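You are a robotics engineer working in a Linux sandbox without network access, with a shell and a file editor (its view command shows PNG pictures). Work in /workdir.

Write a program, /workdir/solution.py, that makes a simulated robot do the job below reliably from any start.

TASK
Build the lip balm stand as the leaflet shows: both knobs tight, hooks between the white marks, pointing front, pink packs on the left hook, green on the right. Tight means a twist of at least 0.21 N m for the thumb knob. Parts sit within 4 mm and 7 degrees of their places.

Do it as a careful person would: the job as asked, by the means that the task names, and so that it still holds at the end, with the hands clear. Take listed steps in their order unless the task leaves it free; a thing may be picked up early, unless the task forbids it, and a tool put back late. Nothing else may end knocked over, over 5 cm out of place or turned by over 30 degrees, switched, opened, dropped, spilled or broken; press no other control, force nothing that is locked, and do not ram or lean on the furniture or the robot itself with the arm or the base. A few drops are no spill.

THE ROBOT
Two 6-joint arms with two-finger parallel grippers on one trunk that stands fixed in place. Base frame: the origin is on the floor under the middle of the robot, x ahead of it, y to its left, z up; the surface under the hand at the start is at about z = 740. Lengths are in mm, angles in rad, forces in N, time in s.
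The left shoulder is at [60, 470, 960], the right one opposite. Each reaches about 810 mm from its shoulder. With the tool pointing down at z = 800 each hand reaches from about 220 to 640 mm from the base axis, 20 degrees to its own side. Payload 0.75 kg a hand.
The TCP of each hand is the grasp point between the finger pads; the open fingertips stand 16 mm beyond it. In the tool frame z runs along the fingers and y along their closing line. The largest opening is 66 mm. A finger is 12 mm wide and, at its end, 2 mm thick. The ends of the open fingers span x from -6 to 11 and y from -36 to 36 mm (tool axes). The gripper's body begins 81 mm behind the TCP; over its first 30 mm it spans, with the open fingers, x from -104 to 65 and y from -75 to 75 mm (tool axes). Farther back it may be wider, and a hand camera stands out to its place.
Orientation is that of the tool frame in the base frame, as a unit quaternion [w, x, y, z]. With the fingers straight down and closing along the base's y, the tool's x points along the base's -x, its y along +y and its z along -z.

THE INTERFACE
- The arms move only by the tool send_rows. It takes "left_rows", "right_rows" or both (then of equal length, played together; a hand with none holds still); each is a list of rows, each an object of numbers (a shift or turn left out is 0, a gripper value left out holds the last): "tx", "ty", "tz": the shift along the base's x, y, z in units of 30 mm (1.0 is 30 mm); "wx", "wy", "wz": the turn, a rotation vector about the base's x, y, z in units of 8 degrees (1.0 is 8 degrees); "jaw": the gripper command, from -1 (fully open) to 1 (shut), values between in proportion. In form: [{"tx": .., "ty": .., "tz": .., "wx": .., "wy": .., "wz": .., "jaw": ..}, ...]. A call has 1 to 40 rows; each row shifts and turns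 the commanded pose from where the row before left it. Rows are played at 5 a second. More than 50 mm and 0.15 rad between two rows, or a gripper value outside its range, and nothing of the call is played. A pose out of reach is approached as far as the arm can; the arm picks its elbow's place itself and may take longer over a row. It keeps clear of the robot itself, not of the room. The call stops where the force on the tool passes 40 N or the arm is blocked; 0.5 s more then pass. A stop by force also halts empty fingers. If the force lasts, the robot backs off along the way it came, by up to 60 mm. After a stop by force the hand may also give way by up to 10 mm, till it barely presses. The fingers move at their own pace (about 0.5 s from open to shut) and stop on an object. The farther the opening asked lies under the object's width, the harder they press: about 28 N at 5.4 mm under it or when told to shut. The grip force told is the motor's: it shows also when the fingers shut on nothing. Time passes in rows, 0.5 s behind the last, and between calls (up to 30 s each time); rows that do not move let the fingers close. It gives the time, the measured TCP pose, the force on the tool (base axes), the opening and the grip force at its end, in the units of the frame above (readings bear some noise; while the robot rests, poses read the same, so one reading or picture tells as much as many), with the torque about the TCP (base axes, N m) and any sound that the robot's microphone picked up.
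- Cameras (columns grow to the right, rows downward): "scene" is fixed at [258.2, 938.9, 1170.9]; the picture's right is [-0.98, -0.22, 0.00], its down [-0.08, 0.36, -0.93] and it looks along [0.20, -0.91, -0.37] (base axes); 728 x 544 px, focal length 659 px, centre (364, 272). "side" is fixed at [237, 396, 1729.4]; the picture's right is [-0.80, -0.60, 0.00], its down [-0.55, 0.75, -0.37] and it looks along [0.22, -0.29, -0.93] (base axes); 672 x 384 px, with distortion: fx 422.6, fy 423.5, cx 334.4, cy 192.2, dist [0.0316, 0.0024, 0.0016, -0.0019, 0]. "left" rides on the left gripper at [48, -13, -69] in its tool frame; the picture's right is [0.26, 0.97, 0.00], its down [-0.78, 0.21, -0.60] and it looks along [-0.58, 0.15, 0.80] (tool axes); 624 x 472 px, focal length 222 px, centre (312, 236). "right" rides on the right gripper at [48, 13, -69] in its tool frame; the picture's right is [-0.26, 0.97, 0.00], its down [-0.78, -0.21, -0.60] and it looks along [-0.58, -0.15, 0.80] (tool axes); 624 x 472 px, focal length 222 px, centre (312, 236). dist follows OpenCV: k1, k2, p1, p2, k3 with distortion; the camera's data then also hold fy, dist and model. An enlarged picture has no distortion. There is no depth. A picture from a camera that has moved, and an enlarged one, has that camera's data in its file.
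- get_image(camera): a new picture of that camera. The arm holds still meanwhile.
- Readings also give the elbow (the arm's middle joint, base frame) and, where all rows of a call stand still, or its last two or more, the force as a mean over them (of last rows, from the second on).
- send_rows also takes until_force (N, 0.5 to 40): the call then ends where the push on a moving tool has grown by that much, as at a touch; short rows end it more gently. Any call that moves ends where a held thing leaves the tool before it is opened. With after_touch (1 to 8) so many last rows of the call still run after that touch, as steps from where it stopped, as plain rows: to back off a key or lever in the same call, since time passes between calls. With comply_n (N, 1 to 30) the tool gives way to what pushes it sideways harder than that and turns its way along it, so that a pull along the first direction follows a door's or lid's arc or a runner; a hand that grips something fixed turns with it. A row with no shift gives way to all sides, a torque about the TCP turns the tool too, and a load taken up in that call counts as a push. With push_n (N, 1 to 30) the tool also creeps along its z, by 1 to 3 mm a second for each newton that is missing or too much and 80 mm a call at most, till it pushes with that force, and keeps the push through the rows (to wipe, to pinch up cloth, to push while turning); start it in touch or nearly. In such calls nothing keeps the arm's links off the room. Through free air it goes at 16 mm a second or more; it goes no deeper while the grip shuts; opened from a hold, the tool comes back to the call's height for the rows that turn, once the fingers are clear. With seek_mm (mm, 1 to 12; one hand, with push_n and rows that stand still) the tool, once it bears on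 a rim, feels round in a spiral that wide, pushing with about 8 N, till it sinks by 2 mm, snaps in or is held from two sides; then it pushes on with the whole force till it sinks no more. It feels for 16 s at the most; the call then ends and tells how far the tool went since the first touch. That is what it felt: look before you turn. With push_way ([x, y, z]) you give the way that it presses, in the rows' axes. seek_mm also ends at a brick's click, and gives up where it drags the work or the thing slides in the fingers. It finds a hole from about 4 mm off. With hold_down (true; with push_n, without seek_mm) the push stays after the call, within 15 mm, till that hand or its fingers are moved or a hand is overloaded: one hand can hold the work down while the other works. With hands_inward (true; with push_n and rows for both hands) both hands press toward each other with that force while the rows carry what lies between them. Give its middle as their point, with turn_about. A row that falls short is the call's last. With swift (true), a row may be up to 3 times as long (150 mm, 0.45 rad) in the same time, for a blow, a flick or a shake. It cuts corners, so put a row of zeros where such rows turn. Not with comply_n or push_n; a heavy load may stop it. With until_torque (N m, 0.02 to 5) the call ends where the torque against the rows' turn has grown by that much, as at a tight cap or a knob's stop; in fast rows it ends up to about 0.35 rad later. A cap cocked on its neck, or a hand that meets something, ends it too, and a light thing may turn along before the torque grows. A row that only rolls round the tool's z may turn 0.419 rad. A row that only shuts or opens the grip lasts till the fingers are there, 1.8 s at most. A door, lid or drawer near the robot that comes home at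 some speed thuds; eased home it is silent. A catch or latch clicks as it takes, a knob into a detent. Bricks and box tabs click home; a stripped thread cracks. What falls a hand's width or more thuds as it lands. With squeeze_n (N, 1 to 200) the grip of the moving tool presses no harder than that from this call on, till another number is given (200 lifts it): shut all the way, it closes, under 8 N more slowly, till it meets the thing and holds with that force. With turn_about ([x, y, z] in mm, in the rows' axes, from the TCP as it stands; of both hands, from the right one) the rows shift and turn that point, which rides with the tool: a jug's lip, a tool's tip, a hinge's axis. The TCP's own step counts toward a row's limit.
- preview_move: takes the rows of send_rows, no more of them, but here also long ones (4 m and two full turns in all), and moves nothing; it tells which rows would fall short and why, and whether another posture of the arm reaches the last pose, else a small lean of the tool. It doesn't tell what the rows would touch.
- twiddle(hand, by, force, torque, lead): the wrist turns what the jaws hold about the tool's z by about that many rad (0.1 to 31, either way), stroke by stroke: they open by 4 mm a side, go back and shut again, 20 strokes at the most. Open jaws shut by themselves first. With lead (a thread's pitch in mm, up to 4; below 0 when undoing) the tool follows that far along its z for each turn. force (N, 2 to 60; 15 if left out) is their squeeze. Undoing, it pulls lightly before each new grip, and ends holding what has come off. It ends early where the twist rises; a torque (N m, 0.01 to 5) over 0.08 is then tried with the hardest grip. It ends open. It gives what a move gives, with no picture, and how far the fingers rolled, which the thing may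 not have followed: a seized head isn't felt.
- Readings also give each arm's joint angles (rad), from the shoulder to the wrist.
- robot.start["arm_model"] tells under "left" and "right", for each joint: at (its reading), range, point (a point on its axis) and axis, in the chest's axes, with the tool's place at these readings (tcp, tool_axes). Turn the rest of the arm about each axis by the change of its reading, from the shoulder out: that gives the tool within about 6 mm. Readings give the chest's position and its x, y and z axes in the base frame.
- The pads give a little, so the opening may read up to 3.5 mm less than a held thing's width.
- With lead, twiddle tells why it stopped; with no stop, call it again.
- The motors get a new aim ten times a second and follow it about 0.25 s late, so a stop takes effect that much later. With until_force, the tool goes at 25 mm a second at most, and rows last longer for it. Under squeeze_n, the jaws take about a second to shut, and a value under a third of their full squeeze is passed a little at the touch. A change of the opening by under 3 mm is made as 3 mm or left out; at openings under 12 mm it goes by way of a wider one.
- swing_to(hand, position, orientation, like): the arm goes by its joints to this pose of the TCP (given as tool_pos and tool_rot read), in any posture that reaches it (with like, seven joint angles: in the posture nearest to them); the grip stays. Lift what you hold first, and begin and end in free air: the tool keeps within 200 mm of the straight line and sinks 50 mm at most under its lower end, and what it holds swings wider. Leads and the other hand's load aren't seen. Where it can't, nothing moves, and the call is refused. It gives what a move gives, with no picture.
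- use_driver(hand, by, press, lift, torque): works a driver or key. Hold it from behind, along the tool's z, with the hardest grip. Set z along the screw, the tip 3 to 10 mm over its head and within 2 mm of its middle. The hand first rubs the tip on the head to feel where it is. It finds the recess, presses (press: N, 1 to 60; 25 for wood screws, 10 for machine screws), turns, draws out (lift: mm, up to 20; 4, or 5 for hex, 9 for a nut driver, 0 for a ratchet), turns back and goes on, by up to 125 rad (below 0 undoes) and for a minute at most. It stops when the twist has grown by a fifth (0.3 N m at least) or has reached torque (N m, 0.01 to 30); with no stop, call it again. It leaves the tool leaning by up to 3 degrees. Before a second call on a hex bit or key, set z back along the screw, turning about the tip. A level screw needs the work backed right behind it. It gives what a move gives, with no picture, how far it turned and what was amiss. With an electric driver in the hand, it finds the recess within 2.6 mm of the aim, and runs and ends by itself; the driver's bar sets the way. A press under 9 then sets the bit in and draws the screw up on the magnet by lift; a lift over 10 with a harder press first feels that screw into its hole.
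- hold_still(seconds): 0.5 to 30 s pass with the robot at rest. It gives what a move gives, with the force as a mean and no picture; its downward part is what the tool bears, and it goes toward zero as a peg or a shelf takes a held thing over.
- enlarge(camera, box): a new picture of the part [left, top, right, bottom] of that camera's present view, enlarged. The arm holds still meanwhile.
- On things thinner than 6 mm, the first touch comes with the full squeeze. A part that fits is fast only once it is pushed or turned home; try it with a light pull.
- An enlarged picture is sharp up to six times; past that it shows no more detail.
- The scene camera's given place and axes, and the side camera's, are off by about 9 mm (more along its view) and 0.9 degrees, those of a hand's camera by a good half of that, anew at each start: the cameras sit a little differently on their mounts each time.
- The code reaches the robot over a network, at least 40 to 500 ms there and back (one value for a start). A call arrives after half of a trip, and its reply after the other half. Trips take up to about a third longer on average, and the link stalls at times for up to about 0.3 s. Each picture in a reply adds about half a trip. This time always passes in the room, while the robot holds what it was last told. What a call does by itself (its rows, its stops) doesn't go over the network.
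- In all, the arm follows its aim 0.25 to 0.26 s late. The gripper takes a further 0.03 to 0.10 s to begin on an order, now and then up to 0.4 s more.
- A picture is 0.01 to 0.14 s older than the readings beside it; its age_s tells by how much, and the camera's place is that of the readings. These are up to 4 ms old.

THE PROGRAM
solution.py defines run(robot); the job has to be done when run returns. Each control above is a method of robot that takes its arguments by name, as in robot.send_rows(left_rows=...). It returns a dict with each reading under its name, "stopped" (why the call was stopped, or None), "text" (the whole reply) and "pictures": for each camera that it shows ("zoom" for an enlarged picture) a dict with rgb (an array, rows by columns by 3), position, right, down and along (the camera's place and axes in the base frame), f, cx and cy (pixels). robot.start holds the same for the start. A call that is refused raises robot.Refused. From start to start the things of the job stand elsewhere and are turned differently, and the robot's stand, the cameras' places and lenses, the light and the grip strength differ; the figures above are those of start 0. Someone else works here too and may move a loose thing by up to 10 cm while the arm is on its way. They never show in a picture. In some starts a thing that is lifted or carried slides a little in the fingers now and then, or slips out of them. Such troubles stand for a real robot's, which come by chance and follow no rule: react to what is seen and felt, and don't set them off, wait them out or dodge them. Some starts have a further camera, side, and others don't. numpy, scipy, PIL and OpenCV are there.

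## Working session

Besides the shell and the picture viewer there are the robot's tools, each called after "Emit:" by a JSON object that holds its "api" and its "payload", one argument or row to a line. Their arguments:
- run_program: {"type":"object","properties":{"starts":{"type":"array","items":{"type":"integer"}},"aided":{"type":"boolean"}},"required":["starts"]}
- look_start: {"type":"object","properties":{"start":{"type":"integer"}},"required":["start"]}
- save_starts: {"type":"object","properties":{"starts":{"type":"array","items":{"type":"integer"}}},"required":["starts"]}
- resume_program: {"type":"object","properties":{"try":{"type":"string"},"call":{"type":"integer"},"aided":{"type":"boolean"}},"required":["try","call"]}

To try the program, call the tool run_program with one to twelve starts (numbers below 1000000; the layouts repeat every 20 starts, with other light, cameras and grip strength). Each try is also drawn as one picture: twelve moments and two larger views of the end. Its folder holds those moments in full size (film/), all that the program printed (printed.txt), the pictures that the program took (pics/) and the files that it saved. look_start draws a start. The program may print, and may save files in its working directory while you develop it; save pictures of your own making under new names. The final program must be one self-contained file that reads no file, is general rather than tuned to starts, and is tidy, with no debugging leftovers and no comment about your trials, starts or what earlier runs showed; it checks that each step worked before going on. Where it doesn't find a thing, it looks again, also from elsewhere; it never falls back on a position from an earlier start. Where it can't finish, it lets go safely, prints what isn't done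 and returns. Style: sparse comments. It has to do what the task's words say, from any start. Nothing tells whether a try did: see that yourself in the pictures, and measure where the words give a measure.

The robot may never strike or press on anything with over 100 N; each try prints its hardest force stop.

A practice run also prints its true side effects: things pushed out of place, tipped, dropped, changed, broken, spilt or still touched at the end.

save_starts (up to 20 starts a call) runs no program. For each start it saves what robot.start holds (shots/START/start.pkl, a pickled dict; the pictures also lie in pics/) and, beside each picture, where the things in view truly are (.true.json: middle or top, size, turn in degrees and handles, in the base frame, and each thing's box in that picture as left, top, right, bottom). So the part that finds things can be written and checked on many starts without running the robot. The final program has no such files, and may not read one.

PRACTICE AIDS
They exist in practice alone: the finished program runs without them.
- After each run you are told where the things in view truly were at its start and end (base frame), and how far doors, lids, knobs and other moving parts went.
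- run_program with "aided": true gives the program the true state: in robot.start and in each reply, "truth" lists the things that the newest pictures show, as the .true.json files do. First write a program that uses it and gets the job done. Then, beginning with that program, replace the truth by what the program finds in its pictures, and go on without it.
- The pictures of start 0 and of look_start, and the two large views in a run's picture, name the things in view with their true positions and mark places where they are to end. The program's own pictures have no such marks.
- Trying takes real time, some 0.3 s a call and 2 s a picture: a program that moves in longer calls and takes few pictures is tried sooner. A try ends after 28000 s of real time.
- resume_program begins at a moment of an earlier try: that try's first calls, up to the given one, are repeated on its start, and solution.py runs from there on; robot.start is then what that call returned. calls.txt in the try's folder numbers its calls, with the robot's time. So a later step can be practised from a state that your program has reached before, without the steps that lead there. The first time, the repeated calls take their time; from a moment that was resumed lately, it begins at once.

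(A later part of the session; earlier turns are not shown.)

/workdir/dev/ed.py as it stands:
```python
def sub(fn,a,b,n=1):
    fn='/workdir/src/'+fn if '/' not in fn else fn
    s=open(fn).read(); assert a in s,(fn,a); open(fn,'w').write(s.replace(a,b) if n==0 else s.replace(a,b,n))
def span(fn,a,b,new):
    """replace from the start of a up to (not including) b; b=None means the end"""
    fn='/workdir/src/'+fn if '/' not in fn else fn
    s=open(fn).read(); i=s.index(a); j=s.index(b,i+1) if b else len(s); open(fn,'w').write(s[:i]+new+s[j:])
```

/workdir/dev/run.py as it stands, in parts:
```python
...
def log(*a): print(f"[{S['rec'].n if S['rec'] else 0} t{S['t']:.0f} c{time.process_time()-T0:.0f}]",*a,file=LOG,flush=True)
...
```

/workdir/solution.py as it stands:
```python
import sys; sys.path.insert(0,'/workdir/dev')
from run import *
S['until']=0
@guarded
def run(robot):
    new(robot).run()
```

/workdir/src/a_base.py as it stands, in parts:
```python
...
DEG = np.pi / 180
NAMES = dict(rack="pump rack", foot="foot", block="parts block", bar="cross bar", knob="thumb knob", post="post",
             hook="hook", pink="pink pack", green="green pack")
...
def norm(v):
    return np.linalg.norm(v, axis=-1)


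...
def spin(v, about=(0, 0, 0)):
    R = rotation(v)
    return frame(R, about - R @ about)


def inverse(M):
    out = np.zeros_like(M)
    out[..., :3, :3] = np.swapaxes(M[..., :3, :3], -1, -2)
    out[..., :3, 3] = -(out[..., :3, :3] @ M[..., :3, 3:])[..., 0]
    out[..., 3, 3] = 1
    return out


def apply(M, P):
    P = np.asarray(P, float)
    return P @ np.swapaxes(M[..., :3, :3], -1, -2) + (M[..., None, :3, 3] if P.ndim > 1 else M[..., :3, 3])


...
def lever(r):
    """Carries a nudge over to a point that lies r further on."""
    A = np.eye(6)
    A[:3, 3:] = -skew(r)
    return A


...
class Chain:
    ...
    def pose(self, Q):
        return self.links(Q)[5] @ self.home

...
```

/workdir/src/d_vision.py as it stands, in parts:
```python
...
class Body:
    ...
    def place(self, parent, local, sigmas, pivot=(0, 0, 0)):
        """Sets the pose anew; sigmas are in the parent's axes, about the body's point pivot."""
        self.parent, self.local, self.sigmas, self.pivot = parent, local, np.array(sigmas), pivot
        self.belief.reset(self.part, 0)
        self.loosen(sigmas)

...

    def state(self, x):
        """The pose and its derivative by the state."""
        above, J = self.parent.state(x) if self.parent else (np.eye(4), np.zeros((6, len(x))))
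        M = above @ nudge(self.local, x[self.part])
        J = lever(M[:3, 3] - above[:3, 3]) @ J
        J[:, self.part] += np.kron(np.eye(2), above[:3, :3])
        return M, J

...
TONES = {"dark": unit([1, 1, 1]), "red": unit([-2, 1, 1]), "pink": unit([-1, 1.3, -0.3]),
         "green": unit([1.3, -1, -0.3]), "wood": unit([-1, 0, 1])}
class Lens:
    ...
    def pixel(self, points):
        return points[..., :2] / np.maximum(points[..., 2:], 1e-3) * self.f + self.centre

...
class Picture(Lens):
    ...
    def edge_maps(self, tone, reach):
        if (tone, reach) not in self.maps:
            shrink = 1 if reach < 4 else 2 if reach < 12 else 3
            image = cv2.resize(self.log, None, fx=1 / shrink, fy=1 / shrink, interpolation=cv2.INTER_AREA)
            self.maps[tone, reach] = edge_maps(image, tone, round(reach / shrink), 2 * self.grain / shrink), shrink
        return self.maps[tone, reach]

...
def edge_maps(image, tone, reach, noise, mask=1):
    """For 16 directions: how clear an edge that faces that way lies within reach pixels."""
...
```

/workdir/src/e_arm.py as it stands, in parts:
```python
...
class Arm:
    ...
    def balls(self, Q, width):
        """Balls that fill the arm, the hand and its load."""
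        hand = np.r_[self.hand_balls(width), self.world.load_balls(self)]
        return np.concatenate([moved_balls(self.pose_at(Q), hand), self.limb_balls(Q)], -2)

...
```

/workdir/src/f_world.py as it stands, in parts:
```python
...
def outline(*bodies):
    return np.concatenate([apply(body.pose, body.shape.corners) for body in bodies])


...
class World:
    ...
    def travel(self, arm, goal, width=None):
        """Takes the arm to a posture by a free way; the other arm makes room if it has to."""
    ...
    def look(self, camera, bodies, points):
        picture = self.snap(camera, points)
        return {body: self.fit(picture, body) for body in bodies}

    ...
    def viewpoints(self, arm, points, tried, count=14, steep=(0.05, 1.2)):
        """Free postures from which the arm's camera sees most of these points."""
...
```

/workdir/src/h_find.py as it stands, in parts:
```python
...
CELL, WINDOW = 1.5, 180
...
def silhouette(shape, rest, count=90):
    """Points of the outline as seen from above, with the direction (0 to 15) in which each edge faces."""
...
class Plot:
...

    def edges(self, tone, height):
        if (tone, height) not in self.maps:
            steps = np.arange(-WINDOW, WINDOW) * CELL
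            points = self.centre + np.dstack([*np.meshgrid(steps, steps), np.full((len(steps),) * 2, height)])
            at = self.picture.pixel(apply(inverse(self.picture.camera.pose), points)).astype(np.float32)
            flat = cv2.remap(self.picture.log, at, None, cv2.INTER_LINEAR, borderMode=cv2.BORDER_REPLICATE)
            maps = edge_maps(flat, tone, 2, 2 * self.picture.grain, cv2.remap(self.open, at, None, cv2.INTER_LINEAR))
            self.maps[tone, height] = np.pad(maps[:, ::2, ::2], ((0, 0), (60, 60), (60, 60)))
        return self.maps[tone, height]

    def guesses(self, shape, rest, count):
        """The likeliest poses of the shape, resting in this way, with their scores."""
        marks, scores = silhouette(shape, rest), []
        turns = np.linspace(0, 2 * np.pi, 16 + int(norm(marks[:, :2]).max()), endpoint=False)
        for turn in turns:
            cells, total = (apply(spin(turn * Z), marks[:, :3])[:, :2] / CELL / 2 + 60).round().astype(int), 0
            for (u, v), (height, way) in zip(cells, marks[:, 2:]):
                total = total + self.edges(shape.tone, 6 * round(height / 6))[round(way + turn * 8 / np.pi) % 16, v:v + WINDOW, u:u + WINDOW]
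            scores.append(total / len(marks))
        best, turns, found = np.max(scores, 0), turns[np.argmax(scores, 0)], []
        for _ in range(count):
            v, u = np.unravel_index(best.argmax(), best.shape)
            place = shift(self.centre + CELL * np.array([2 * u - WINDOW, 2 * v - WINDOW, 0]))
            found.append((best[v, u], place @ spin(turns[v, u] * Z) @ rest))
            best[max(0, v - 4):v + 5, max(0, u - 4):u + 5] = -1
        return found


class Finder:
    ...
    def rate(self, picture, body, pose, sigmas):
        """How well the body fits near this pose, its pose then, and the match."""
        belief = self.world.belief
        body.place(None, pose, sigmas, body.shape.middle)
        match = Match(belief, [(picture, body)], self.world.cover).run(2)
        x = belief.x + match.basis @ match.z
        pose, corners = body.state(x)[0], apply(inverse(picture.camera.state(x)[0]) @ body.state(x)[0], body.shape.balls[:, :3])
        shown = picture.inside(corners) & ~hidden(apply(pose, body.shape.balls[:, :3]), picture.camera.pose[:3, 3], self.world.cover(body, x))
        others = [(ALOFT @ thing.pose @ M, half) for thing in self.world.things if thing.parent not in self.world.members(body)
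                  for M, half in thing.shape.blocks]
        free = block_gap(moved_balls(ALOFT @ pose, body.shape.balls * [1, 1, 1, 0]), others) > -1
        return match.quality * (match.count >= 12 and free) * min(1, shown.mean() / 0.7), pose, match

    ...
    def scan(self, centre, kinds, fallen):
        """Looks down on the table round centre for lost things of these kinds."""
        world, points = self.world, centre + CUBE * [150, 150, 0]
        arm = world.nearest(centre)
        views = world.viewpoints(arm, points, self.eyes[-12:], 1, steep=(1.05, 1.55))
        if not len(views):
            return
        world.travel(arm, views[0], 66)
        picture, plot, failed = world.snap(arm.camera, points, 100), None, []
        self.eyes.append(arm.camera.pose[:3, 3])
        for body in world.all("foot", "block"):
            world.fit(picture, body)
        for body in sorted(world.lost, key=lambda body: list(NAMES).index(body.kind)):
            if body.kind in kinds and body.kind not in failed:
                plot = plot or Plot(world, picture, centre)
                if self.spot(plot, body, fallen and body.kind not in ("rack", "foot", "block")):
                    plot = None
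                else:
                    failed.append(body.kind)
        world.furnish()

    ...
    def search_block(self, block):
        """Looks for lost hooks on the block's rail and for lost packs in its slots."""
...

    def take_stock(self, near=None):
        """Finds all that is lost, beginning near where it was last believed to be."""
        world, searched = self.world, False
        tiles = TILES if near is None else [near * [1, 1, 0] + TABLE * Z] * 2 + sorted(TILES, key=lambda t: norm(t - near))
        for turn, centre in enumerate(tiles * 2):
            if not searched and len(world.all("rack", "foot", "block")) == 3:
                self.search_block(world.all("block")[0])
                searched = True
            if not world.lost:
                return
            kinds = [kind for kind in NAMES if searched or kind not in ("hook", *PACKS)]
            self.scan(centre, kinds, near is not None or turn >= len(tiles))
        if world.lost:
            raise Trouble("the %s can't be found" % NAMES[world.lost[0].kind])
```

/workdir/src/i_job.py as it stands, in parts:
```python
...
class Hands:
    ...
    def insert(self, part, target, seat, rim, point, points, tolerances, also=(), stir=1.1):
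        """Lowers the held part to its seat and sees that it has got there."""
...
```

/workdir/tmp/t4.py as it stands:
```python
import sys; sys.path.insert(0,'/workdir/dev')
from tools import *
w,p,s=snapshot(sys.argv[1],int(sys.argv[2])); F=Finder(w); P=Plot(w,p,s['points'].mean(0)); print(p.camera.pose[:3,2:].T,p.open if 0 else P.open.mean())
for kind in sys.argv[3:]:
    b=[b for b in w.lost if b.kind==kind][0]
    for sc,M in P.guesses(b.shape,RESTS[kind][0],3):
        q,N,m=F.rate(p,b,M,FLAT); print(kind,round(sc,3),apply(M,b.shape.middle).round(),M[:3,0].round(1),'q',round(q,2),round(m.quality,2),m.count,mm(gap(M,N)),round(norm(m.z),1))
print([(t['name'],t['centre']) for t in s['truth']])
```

```bash
cd /workdir; export OMP_NUM_THREADS=1; python3 - <<'E'
import sys; sys.path.insert(0,'/workdir/dev')
from ed import *
f='h_find.py'
span(f,'    def edges(self','        best, turns, found','''    def layers(self, tone, height, reach):
        """The maps of edges at this height, and last that of the tone."""
        if (tone, height, reach) not in self.maps:
            steps, picture = np.arange(-WINDOW, WINDOW) * CELL, self.picture
            points = self.centre + np.dstack([*np.meshgrid(steps, steps), np.full((len(steps),) * 2, height)])
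            at = picture.pixel(apply(inverse(picture.camera.pose), points)).astype(np.float32)
            flat = cv2.remap(picture.log, at, None, cv2.INTER_LINEAR, borderMode=cv2.BORDER_REPLICATE)
            mask = cv2.remap(self.open, at, None, cv2.INTER_LINEAR)
            tinge = (np.median(flat[mask > 0.5], 0) - flat) @ TONES.get(tone, 0 * X) / (1.2 if tone == "dark" else 0.4)
            maps = np.r_[edge_maps(flat, tone, reach, 2 * picture.grain, mask), [np.clip(tinge, 0, 1).astype(np.float32) * mask]]
            self.maps[tone, height, reach] = np.pad(maps[:, ::2, ::2], ((0, 0), (60, 60), (60, 60)))
        return self.maps[tone, height, reach]

    def guesses(self, shape, rest, count):
        """The likeliest poses of the shape, resting in this way, with their scores."""
        marks, scores = silhouette(shape, rest), []
        inner = apply(rest, shape.balls[np.linspace(0, len(shape.balls) - 1, 25).astype(int), :3])
        marks, reach = np.r_[marks, np.c_[inner, np.full(25, np.nan)]], 4 if np.ptp(marks[:, :2], axis=0).min() > 55 else 2
        turns = np.linspace(0, 2 * np.pi, 16 + int(2 * norm(marks[:, :2]).max() / reach), endpoint=False)
        for turn in turns:
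            cells, total = (apply(spin(turn * Z), marks[:, :3])[:, :2] / CELL / 2 + 60).round().astype(int), 0
            ways = np.nan_to_num((marks[:, 3] + turn * 8 / np.pi).round() % 16, nan=16).astype(int)
            for (u, v), height, way in zip(cells, 6 * (marks[:, 2] / 6).round(), ways):
                total = total + self.layers(shape.tone, height, reach)[way, v:v + WINDOW, u:u + WINDOW]
            scores.append(total / len(marks))
''')
sub(f,'''            if body.kind in kinds and body.kind not in failed:
''','''            if body.kind in kinds and body.kind not in failed and (body.shape.tone or len(world.all("rack", "foot", "block", "bar")) > 3 or fallen):
''')
E
python3 tmp/t4.py 025_start4 9 foot bar knob | cut -c1-130 | head -11|tail -9;  python3 tmp/t4.py 025_start4 10 rack post | cut -c1-130 | head -8|tail -6; python3 tmp/t4.py 025_start4 11 rack foot | cut -c1-130 | head -8|tail -6;python3 tmp/t4.py 025_start4 5 block | cut -c1-130 | head -5|tail -3
```

```text
foot 0.413 [504. 153. 764.] [-0.1  1.   0. ] q 0.83 0.88 206 [0.4 10.0 0.0 | -0.0 0.0 -1.3] 3.8
foot 0.412 [549. 204. 764.] [ 1.  -0.2  0. ] q 0.2 0.2 277 [5.1 2.4 -0.0 | -0.0 0.0 -0.0] 3.4
foot 0.355 [555. 189. 764.] [ 1.  -0.1  0. ] q 0.22 0.22 273 [7.4 3.6 -0.0 | -0.0 0.0 -1.9] 3.6
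bar 0.39 [522. 180. 750.] [ 0.6 -0.8  0. ] q 0.17 0.17 293 [-1.7 -0.2 -0.0 | 0.0 -0.0 -0.4] 1.3
bar 0.375 [489. 231. 750.] [-0.8  0.6  0. ] q 0.22 0.22 256 [-0.1 0.9 -0.0 | -0.0 -0.0 -0.2] 1.1
bar 0.362 [501. 186. 750.] [-0.7  0.7  0. ] q 0.22 0.22 260 [-3.1 7.3 -0.0 | -0.0 -0.0 0.6] 3.0
knob 0.793 [306. 249. 750.] [ 0.8 -0.5  0. ] q 0.63 0.63 51 [-3.8 6.4 -0.0 | -0.0 -0.0 -0.5] 3.2
knob 0.746 [318. 324. 750.] [-0.5 -0.9  0. ] q 0.7 0.7 40 [-5.9 8.2 -0.0 | -0.0 -0.0 -1.2] 3.9
knob 0.351 [552. 429. 750.] [ 0.4 -0.9  0. ] q 0.28 0.28 28 [0.3 0.7 -0.0 | -0.0 -0.0 0.2] 0.3
rack 0.296 [498. 477. 806.] [-1.  -0.1  0. ] q 0.47 0.47 174 [-6.9 9.9 -0.0 | -0.0 -0.0 -5.5] 4.7
rack 0.264 [459. 477. 806.] [-1.  -0.1  0. ] q 0.41 0.41 173 [4.1 6.2 0.0 | -0.0 0.0 -4.4] 3.0
rack 0.253 [600. 498. 806.] [1.  0.2 0. ] q 0.22 0.22 196 [-0.5 2.6 0.0 | -0.0 0.0 -6.7] 3.0
post 0.414 [507. 402. 748.] [-0.1  1.   0. ] q 0.47 0.47 162 [-1.7 10.8 0.0 | -0.0 -0.0 -2.5] 2.3
post 0.308 [480. 456. 748.] [ 0.1 -1.   0. ] q 0.45 0.45 109 [0.8 -2.4 0.0 | 0.0 -0.0 -1.0] 0.6
post 0.287 [513. 459. 748.] [-0.1  1.   0. ] q 0.57 0.57 95 [-3.3 3.7 0.0 | 0.0 -0.0 -1.8] 2.0
rack 0.292 [483. 444. 806.] [-1.  -0.1  0. ] q 0.23 0.44 162 [-0.0 1.2 0.0 | 0.0 0.0 0.1] 2.4
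rack 0.275 [531. 450. 806.] [1.  0.1 0. ] q 0.27 0.27 208 [-2.3 1.2 -0.0 | -0.0 -0.0 1.0] 1.5
rack 0.269 [459. 444. 806.] [-1. -0.  0.] q 0.22 0.43 164 [-3.3 -3.8 0.0 | 0.0 -0.0 2.6] 2.3
foot 0.435 [534. 165. 764.] [-0.2  1.   0. ] q 0.77 0.77 216 [-3.4 5.3 0.0 | 0.0 0.0 -1.6] 3.2
foot 0.402 [585. 225. 764.] [1. 0. 0.] q 0.27 0.27 294 [-0.2 3.0 0.0 | 0.0 0.0 -0.8] 1.6
foot 0.398 [516. 162. 764.] [-0.  1.  0.] q 0.83 0.83 215 [-4.1 7.2 -0.0 | -0.0 -0.0 3.0] 3.5
block 0.529 [ 546. -130.  768.] [-0.3 -0.9  0. ] q 0.65 0.65 265 [1.1 2.7 -0.0 | -0.0 0.0 -2.3] 1.4
block 0.429 [ 564. -139.  768.] [0.3 1.  0. ] q 0.46 0.46 289 [-2.8 5.2 0.0 | -0.0 -0.0 -4.2] 2.6
block 0.38 [ 531. -127.  768.] [-0.3 -0.9  0. ] q 0.64 0.64 265 [4.7 1.9 -0.0 | -0.0 0.0 -2.3] 2.1
```

```bash
cd /workdir; export OMP_NUM_THREADS=1; python3 - <<'E'
import sys; sys.path.insert(0,'/workdir/dev')
from ed import *
f='h_find.py'
sub(f,'''            tinge = (np.median(flat[mask > 0.5], 0) - flat) @ TONES.get(tone, 0 * X) / (1.2 if tone == "dark" else 0.4)
            maps = np.r_[edge_maps(flat, tone, reach, 2 * picture.grain, mask), [np.clip(tinge, 0, 1).astype(np.float32) * mask]]
''','''            tinge = (np.median(picture.log[::4, ::4], (0, 1)) - flat) @ TONES.get(tone, 0 * X) / (1.2 if tone == "dark" else 0.4)
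            tinge = np.clip(tinge, 0, 1).astype(np.float32)
            tinge = (tinge - 0.8 * cv2.blur(tinge, (10 * reach ** 2 + 1,) * 2)) * mask
            maps = np.r_[edge_maps(flat, tone, reach, 2 * picture.grain, mask), [tinge]]
''')
sub(f,'''        body.place(None, pose, sigmas, body.shape.middle)
''','''        body.place(None, pose, sigmas, body.shape.middle)
        body.tie(picture.camera)
''')
sub(f,'''    def take_stock(self, near=None):''','''    def acquaint(self):
        """Lets every camera see the foot and the block, so that they agree where things are."""
        world = self.world
        for body in world.all("block") + world.all("foot"):
            for arm in world.arms:
                for posture in world.viewpoints(arm, outline(body), [arm.camera.pose[:3, 3]], 1, steep=(0.7, 1.2)):
                    world.travel(arm, posture)
                    world.look(arm.camera, [body], outline(body))
            world.look(world.scene, [body], outline(body))

    def take_stock(self, near=None):''')
sub(f,'''                self.search_block(world.all("block")[0])
''','''                if near is None:
                    self.acquaint()
                self.search_block(world.all("block")[0])
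''')
sub('a_base.py','dict(rack="pump rack", foot="foot", block="parts block", bar="cross bar", knob="thumb knob", post="post",','dict(foot="foot", block="parts block", knob="thumb knob", bar="cross bar", rack="pump rack", post="post",')
sub('d_vision.py','''    def state(self, x):
        """The pose and its derivative''','''    def tie(self, camera):
        """Makes a place on the table that has been read off a picture share the errors of that camera."""
        (C, J), P = camera.state(self.belief.x), self.belief.P
        ray = self.local[:3, 3] - C[:3, 3]
        A = lever(ray) @ J
        A[:3], A[3:5] = A[:3] - np.outer(ray / ray[2], A[2]), 0
        P[self.part] += A @ P
        P[:, self.part] += P @ A.T

    def state(self, x):
        """The pose and its derivative''')
E
python3 tmp/t4.py 025_start4 9 foot bar knob | cut -c1-130 | head -11|tail -9;  python3 tmp/t4.py 025_start4 10 rack post | cut -c1-130 | head -8|tail -6; sed -i "s/^S\['until'\]=0/S['until']=0; import j_main; j_main.ATTEMPTS=1/" solution.py; cat > dev/stock.sh <<'E'
#!/bin/bash
for d in /workdir/runs/$1*; do echo "${d##*/} $(tail -1 $d/log.txt | cut -d']' -f1)] scans $(grep -c SCAN $d/log.txt) $(grep -h 'FOUND\|PROBE.*False\|NOTSEEN\|TROUBLE' $d/log.txt | cut -d']' -f2- | sed 's/ FOUND \([a-z]*\) \[[^]]*\] [-0-9.]* /\1/; s/  */ /g; s/\[ /[/; s/\.[0-9]*//g' | tr '\n' ' ')"; done
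E
chmod +x dev/stock.sh
```

```text
foot 0.344 [504. 153. 764.] [-0.1  1.   0. ] q 0.85 0.9 206 [5.9 29.5 0.0 | -0.0 0.0 -0.0] 2.1
foot 0.321 [549. 204. 764.] [ 1.  -0.2  0. ] q 0.24 0.24 273 [38.0 6.2 0.0 | 0.0 0.0 3.3] 2.5
foot 0.292 [504. 138. 764.] [-0.1  1.   0. ] q 0.85 0.9 206 [5.9 44.6 0.0 | -0.0 0.0 -0.0] 3.1
bar 0.269 [570. 159. 750.] [-0.2  1.   0. ] q 0.21 0.21 275 [4.0 9.0 -0.0 | -0.0 0.0 -0.6] 1.4
bar 0.243 [513. 348. 750.] [0.4 0.9 0. ] q 0.26 0.26 133 [41.5 -7.6 0.0 | 0.0 0.0 -0.0] 2.5
bar 0.241 [693. 318. 750.] [0.2 1.  0. ] q 0.16 0.32 78 [9.9 -1.2 -0.0 | 0.0 0.0 0.7] 0.8
knob 0.738 [306. 249. 750.] [ 0.8 -0.5  0. ] q 0.7 0.7 51 [-12.3 31.9 -0.0 | -0.0 -0.0 0.2] 2.1
knob 0.688 [318. 324. 750.] [-0.5 -0.9  0. ] q 0.74 0.74 39 [-18.3 36.8 -0.0 | -0.0 0.0 -0.0] 2.1
knob 0.262 [555. 429. 750.] [-0.8  0.6  0. ] q 0.36 0.36 28 [22.2 13.4 0.0 | 0.0 0.0 -0.7] 2.0
rack 0.279 [498. 477. 806.] [-1.  -0.1  0. ] q 0.49 0.49 174 [-25.4 25.2 -0.0 | -0.0 0.0 -6.4] 3.9
rack 0.248 [459. 477. 806.] [-1.  -0.1  0. ] q 0.39 0.43 122 [2.3 -38.7 0.0 | 0.0 -0.0 -1.1] 3.3
rack 0.236 [600. 498. 806.] [1.  0.2 0. ] q 0.17 0.17 165 [-1.8 -19.1 -0.0 | 0.0 -0.0 -4.4] 2.7
post 0.414 [507. 402. 748.] [-0.1  1.   0. ] q 0.72 0.72 163 [-4.6 57.2 -0.0 | -0.0 -0.0 -5.3] 3.6
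post 0.308 [480. 456. 748.] [ 0.1 -1.   0. ] q 0.52 0.52 92 [3.5 -2.5 -0.0 | -0.0 0.0 -3.1] 1.3
post 0.287 [513. 459. 748.] [-0.1  1.   0. ] q 0.38 0.38 108 [5.5 12.0 -0.0 | 0.0 -0.0 -5.7] 2.5
```

Emit:
{"api": "run_program", "payload": {
  "starts": [4,1,2,3,5,6],
  "aided": true
}}

```text
start 4: the program ran to its end; ended at 91 s after 79 calls; force stops 0; side effects: none; picture: runs/026_start4/film.png
truly, at the start (base frame, mm): stand foot middle [510.0, 170.0, 764.0], turned 95.0 degrees; square post middle [520.0, 315.0, 748.0], turned -90.0 degrees; square post middle [491.0, 412.0, 748.0], turned -88.0 degrees; cross bar middle [323.0, 33.0, 750.0], turned -100.0 degrees; display hook middle [634.0, -105.0, 787.0], turned -112.0 degrees; lip balm pack middle [449.0, -32.0, 801.0], turned -112.0 degrees; lip balm pack middle [478.0, -134.0, 801.0], turned -112.0 degrees; display hook middle [603.0, -183.0, 787.0], turned -112.0 degrees; lip balm pack middle [418.0, -110.0, 801.0], turned -112.0 degrees; lip balm pack middle [510.0, -56.0, 801.0], turned -112.0 degrees; thumb knob middle [315.0, 268.0, 750.0], turned 70.0 degrees; thumb knob middle [325.0, 346.0, 750.0], turned 85.0 degrees; parts block middle [547.0, -116.0, 768.0], turned -112.0 degrees
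truly, at the end (base frame, mm): stand foot middle [510.0, 170.0, 764.0], turned 95.0 degrees; square post middle [520.0, 315.0, 748.0], turned -90.0 degrees; square post middle [491.0, 412.0, 748.0], turned -88.0 degrees; cross bar middle [323.0, 33.0, 750.0], turned -100.0 degrees; display hook middle [634.0, -105.0, 787.0], turned -112.0 degrees; lip balm pack middle [449.0, -32.0, 801.0], turned -112.0 degrees; lip balm pack middle [478.0, -134.0, 801.0], turned -112.0 degrees; display hook middle [603.0, -183.0, 787.0], turned -112.0 degrees; lip balm pack middle [418.0, -110.0, 801.0], turned -112.0 degrees; lip balm pack middle [510.0, -56.0, 801.0], turned -112.0 degrees; thumb knob middle [315.0, 268.0, 750.0], turned 70.0 degrees; thumb knob middle [325.0, 346.0, 750.0], turned 85.0 degrees; lotion pump middle [548.0, 484.0, 815.0], turned 0.0 degrees; lotion pump middle [473.0, 484.0, 815.0], turned 0.0 degrees; lotion pump middle [398.0, 484.0, 815.0], turned 0.0 degrees; pump rack middle [473.0, 490.0, 785.0], turned -90.0 degrees

start 1: the program ran to its end; ended at 84 s after 68 calls; force stops 0; side effects: none; picture: runs/026_start1/film.png
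truly, at the start (base frame, mm): stand foot middle [520.0, 158.0, 764.0], turned 9.0 degrees; square post middle [517.0, 313.0, 748.0], turned -86.0 degrees; square post middle [512.0, 410.0, 748.0], turned -80.0 degrees; cross bar middle [357.0, 138.0, 750.0], turned -89.0 degrees; display hook middle [528.0, -57.0, 787.0], turned -71.0 degrees; lip balm pack middle [340.0, -123.0, 801.0], turned -71.0 degrees; lip balm pack middle [430.0, -181.0, 801.0], turned -71.0 degrees; display hook middle [556.0, -137.0, 787.0], turned -71.0 degrees; lip balm pack middle [368.0, -203.0, 801.0], turned -71.0 degrees; lip balm pack middle [402.0, -102.0, 801.0], turned -71.0 degrees; thumb knob middle [332.0, 334.0, 750.0], turned 84.0 degrees; thumb knob middle [322.0, 393.0, 750.0], turned 113.0 degrees; parts block middle [469.0, -123.0, 768.0], turned -71.0 degrees; lotion pump middle [398.0, 484.0, 815.0], turned 0.0 degrees; lotion pump middle [473.0, 484.0, 815.0], turned 0.0 degrees; lotion pump middle [548.0, 484.0, 815.0], turned 0.0 degrees
truly, at the end (base frame, mm): stand foot middle [520.0, 158.0, 764.0], turned 9.0 degrees; square post middle [517.0, 313.0, 748.0], turned -86.0 degrees; square post middle [512.0, 410.0, 748.0], turned -80.0 degrees; cross bar middle [357.0, 138.0, 750.0], turned -89.0 degrees; display hook middle [528.0, -57.0, 787.0], turned -71.0 degrees; lip balm pack middle [340.0, -123.0, 801.0], turned -71.0 degrees; lip balm pack middle [430.0, -181.0, 801.0], turned -71.0 degrees; display hook middle [556.0, -137.0, 787.0], turned -71.0 degrees; lip balm pack middle [368.0, -203.0, 801.0], turned -71.0 degrees; lip balm pack middle [402.0, -102.0, 801.0], turned -71.0 degrees; thumb knob middle [332.0, 334.0, 750.0], turned 84.0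 degrees; thumb knob middle [322.0, 393.0, 750.0], turned 113.0 degrees; lotion pump middle [473.0, 484.0, 815.0], turned 0.0 degrees; lotion pump middle [398.0, 484.0, 815.0], turned 0.0 degrees; lotion pump middle [548.0, 484.0, 815.0], turned 0.0 degrees; teal t-shirt middle [475.0, -479.0, 763.0], its own corners (two of the hem, then the upper outer ends) [[398.0, -528.0, 742.0], [484.0, -559.0, 755.0], [557.0, -542.0, 751.0], [407.0, -396.0, 741.0]], the middle of its top edge [586.0, -473.0, 754.0], 24% lying open

start 2: the program ran to its end; ended at 112 s after 83 calls; force stops 0; side effects: none; picture: runs/026_start2/film.png
truly, at the start (base frame, mm): stand foot middle [543.0, 202.0, 764.0], turned -96.0 degrees; square post middle [525.0, 368.0, 748.0], turned -92.0 degrees; square post middle [518.0, 431.0, 748.0], turned -100.0 degrees; cross bar middle [375.0, 187.0, 750.0], turned 62.0 degrees; display hook middle [552.0, -26.0, 787.0], turned -98.0 degrees; lip balm pack middle [355.0, 2.0, 801.0], turned -98.0 degrees; lip balm pack middle [407.0, -90.0, 801.0], turned -98.0 degrees; display hook middle [540.0, -109.0, 787.0], turned -98.0 degrees; lip balm pack middle [343.0, -81.0, 801.0], turned -98.0 degrees; lip balm pack middle [419.0, -7.0, 801.0], turned -98.0 degrees; thumb knob middle [307.0, 337.0, 750.0], turned -135.0 degrees; thumb knob middle [372.0, 366.0, 750.0], turned 81.0 degrees; parts block middle [470.0, -57.0, 768.0], turned -98.0 degrees; lotion pump middle [398.0, 534.0, 815.0], turned 0.0 degrees; lotion pump middle [473.0, 534.0, 815.0], turned 0.0 degrees; lotion pump middle [548.0, 534.0, 815.0], turned 0.0 degrees
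truly, at the end (base frame, mm): stand foot middle [543.0, 202.0, 764.0], turned -96.0 degrees; square post middle [525.0, 368.0, 748.0], turned -92.0 degrees; square post middle [518.0, 431.0, 748.0], turned -100.0 degrees; cross bar middle [375.0, 187.0, 750.0], turned 62.0 degrees; display hook middle [552.0, -26.0, 787.0], turned -98.0 degrees; lip balm pack middle [355.0, 2.0, 801.0], turned -98.0 degrees; lip balm pack middle [407.0, -90.0, 801.0], turned -98.0 degrees; display hook middle [540.0, -109.0, 787.0], turned -98.0 degrees; lip balm pack middle [343.0, -81.0, 801.0], turned -98.0 degrees; lip balm pack middle [419.0, -7.0, 801.0], turned -98.0 degrees; thumb knob middle [307.0, 337.0, 750.0], turned -135.0 degrees; thumb knob middle [372.0, 366.0, 750.0], turned 81.0 degrees; lotion pump middle [398.0, 534.0, 815.0], turned 0.0 degrees; lotion pump middle [473.0, 534.0, 815.0], turned 0.0 degrees; teal t-shirt middle [475.0, -429.0, 763.0], its own corners (two of the hem, then the upper outer ends) [[398.0, -478.0, 742.0], [484.0, -509.0, 755.0], [557.0, -492.0, 751.0], [407.0, -346.0, 741.0]], the middle of its top edge [586.0, -423.0, 754.0], 24% lying open; lotion pump middle [548.0, 534.0, 815.0], turned 0.0 degrees
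Trying again: the pump rack can't be found
Not done: left post, right post, cross bar, left knob, right knob, left hook, right hook, rear pink pack, rear green pack, front pink pack, front green pack

start 3: the program ran to its end; ended at 107 s after 79 calls; force stops 0; side effects: none; picture: runs/026_start3/film.png
truly, at the start (base frame, mm): stand foot middle [468.0, 99.0, 764.0], turned -86.0 degrees; square post middle [470.0, 267.0, 748.0], turned -87.0 degrees; square post middle [431.0, 354.0, 748.0], turned -77.0 degrees; cross bar middle [295.0, 93.0, 750.0], turned -72.0 degrees; display hook middle [543.0, -118.0, 787.0], turned -89.0 degrees; lip balm pack middle [344.0, -121.0, 801.0], turned -89.0 degrees; lip balm pack middle [410.0, -204.0, 801.0], turned -89.0 degrees; display hook middle [544.0, -202.0, 787.0], turned -89.0 degrees; lip balm pack middle [346.0, -205.0, 801.0], turned -89.0 degrees; lip balm pack middle [409.0, -120.0, 801.0], turned -89.0 degrees; thumb knob middle [317.0, 244.0, 750.0], turned -8.0 degrees; thumb knob middle [269.0, 395.0, 750.0], turned 10.0 degrees; lotion pump middle [348.0, 434.0, 815.0], turned 0.0 degrees; lotion pump middle [423.0, 434.0, 815.0], turned 0.0 degrees; lotion pump middle [498.0, 434.0, 815.0], turned 0.0 degrees; pump rack middle [423.0, 440.0, 785.0], turned -90.0 degrees
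truly, at the end (base frame, mm): stand foot middle [468.0, 99.0, 764.0], turned -86.0 degrees; square post middle [470.0, 267.0, 748.0], turned -87.0 degrees; square post middle [431.0, 354.0, 748.0], turned -77.0 degrees; cross bar middle [295.0, 93.0, 750.0], turned -72.0 degrees; display hook middle [543.0, -118.0, 787.0], turned -89.0 degrees; lip balm pack middle [344.0, -121.0, 801.0], turned -89.0 degrees; lip balm pack middle [410.0, -204.0, 801.0], turned -89.0 degrees; display hook middle [544.0, -202.0, 787.0], turned -89.0 degrees; lip balm pack middle [346.0, -205.0, 801.0], turned -89.0 degrees; lip balm pack middle [409.0, -120.0, 801.0], turned -89.0 degrees; thumb knob middle [317.0, 244.0, 750.0], turned -8.0 degrees; thumb knob middle [269.0, 395.0, 750.0], turned 10.0 degrees; lotion pump middle [348.0, 434.0, 815.0], turned 0.0 degrees; lotion pump middle [423.0, 434.0, 815.0], turned 0.0 degrees; lotion pump middle [498.0, 434.0, 815.0], turned 0.0 degrees; pump rack middle [423.0, 440.0, 785.0], turned -90.0 degrees

start 5: the program ran to its end; ended at 118 s after 86 calls; force stops 0; side effects: none; picture: runs/026_start5/film.png
truly, at the start (base frame, mm): stand foot middle [539.0, 146.0, 764.0], turned -94.0 degrees; square post middle [520.0, 315.0, 748.0], turned -90.0 degrees; square post middle [498.0, 400.0, 748.0], turned -84.0 degrees; cross bar middle [359.0, 164.0, 750.0], turned -121.0 degrees; display hook middle [601.0, -86.0, 787.0], turned -106.0 degrees; lip balm pack middle [410.0, -32.0, 801.0], turned -106.0 degrees; lip balm pack middle [449.0, -131.0, 801.0], turned -106.0 degrees; display hook middle [578.0, -167.0, 787.0], turned -106.0 degrees; lip balm pack middle [387.0, -113.0, 801.0],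 turned -106.0 degrees; lip balm pack middle [472.0, -50.0, 801.0], turned -106.0 degrees; thumb knob middle [346.0, 316.0, 750.0], turned -61.0 degrees; thumb knob middle [345.0, 410.0, 750.0], turned 153.0 degrees; lotion pump middle [398.0, 484.0, 815.0], turned 0.0 degrees; lotion pump middle [473.0, 484.0, 815.0], turned 0.0 degrees; lotion pump middle [548.0, 484.0, 815.0], turned 0.0 degrees; pump rack middle [473.0, 490.0, 785.0], turned -90.0 degrees
truly, at the end (base frame, mm): stand foot middle [539.0, 146.0, 764.0], turned -94.0 degrees; square post middle [520.0, 315.0, 748.0], turned -90.0 degrees; square post middle [498.0, 400.0, 748.0], turned -84.0 degrees; cross bar middle [359.0, 164.0, 750.0], turned -121.0 degrees; display hook middle [601.0, -86.0, 787.0], turned -106.0 degrees; lip balm pack middle [410.0, -32.0, 801.0], turned -106.0 degrees; lip balm pack middle [449.0, -131.0, 801.0], turned -106.0 degrees; display hook middle [578.0, -167.0, 787.0], turned -106.0 degrees; lip balm pack middle [387.0, -113.0, 801.0], turned -106.0 degrees; lip balm pack middle [472.0, -50.0, 801.0], turned -106.0 degrees; thumb knob middle [346.0, 316.0, 750.0], turned -61.0 degrees; thumb knob middle [345.0, 410.0, 750.0], turned 153.0 degrees; parts block middle [515.0, -106.0, 768.0], turned -106.0 degrees; stand leaflet middle [759.0, 252.0, 873.0], turned -86.0 degrees; lotion pump middle [548.0, 484.0, 815.0], turned 0.0 degrees; lotion pump middle [473.0, 484.0, 815.0], turned 0.0 degrees

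start 6: the program ran to its end; ended at 74 s after 66 calls; force stops 0; side effects: none; picture: runs/026_start6/film.png
truly, at the start (base frame, mm): stand foot middle [482.0, 104.0, 764.0], turned -105.0 degrees; square post middle [452.0, 276.0, 748.0], turned -94.0 degrees; square post middle [461.0, 353.0, 748.0], turned -103.0 degrees; cross bar middle [281.0, 53.0, 750.0], turned -86.0 degrees; display hook middle [564.0, -97.0, 787.0], turned -77.0 degrees; lip balm pack middle [370.0, -141.0, 801.0], turned -77.0 degrees; lip balm pack middle [452.0, -208.0, 801.0], turned -77.0 degrees; display hook middle [583.0, -178.0, 787.0], turned -77.0 degrees; lip balm pack middle [389.0, -223.0, 801.0], turned -77.0 degrees; lip balm pack middle [433.0, -126.0, 801.0], turned -77.0 degrees; thumb knob middle [298.0, 279.0, 750.0], turned 96.0 degrees; thumb knob middle [306.0, 341.0, 750.0], turned 94.0 degrees; parts block middle [498.0, -155.0, 768.0], turned -77.0 degrees; lotion pump middle [348.0, 434.0, 815.0], turned 0.0 degrees; lotion pump middle [423.0, 434.0, 815.0], turned 0.0 degrees; lotion pump middle [498.0, 434.0, 815.0], turned 0.0 degrees
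truly, at the end (base frame, mm): stand foot middle [482.0, 104.0, 764.0], turned -105.0 degrees; square post middle [452.0, 276.0, 748.0], turned -94.0 degrees; square post middle [461.0, 353.0, 748.0], turned -103.0 degrees; cross bar middle [281.0, 53.0, 750.0], turned -86.0 degrees; display hook middle [564.0, -97.0, 787.0], turned -77.0 degrees; lip balm pack middle [370.0, -141.0, 801.0], turned -77.0 degrees; lip balm pack middle [452.0, -208.0, 801.0], turned -77.0 degrees; display hook middle [583.0, -178.0, 787.0], turned -77.0 degrees; lip balm pack middle [389.0, -223.0, 801.0], turned -77.0 degrees; lip balm pack middle [433.0, -126.0, 801.0], turned -77.0 degrees; thumb knob middle [298.0, 279.0, 750.0], turned 96.0 degrees; thumb knob middle [306.0, 341.0, 750.0], turned 94.0 degrees; lotion pump middle [498.0, 434.0, 815.0], turned 0.0 degrees; lotion pump middle [423.0, 434.0, 815.0], turned 0.0 degrees; lotion pump middle [348.0, 434.0, 815.0], turned 0.0 degrees; pump rack middle [423.0, 440.0, 785.0], turned -90.0 degrees
```

```bash
cd /workdir; dev/stock.sh 026
```

```text
026_start1 [68 t83 c17] scans 11 foot[-4 -5 0 ] knob[-9 6 0] rackNone block[-3 5 -0] bar[-4 0 -0 ] post[-3 0 -0] post[-3 -0 -0] knob[-6 1 -3] 
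026_start2 [83 t112 c26] scans 20 foot[-6 -20 -0 ] bar[-12 2 0] block[-7 -0 -0] knob[-12 4 -5] post[-287 -133 1 ] post[-59 82 4] knob[-10 5 -0] 
026_start3 [79 t105 c22] scans 15 rack[-2 2 21] foot[-10 7 -0 ] block[0 5 -0] bar[-0 3 0 ] knob[-1 2 0] post[-2 2 -0] post[-3 4 -0] knob[-1 3 0] 
026_start4 [79 t90 c20] scans 11 block[6 4 -0] foot[4 -3 0 ] knob[-12 -6 0] rack[-16 6 21] bar[-1 3 0] post[-337 -119 -0 ] post[-9 5 0 ] knob[-8 2 -3] 
026_start5 [86 t114 c26] scans 15 block[-7 -16 -0] knob[-18 -5 0] knob[-24 -4 0] foot[2 -1 0 ] bar[8 11 0] post[0 2 1] post[-3 1 4] rack[-4 1 21] 
026_start6 [66 t71 c16] scans 7 foot[-9 2 0 ] knob[-9 9 0] rack[-0 3 21] block[1 -1 -0] bar[1 -2 0] post[2 -4 -0 ] knob[1 -2 0] post[1 -2 -0 ] 
```

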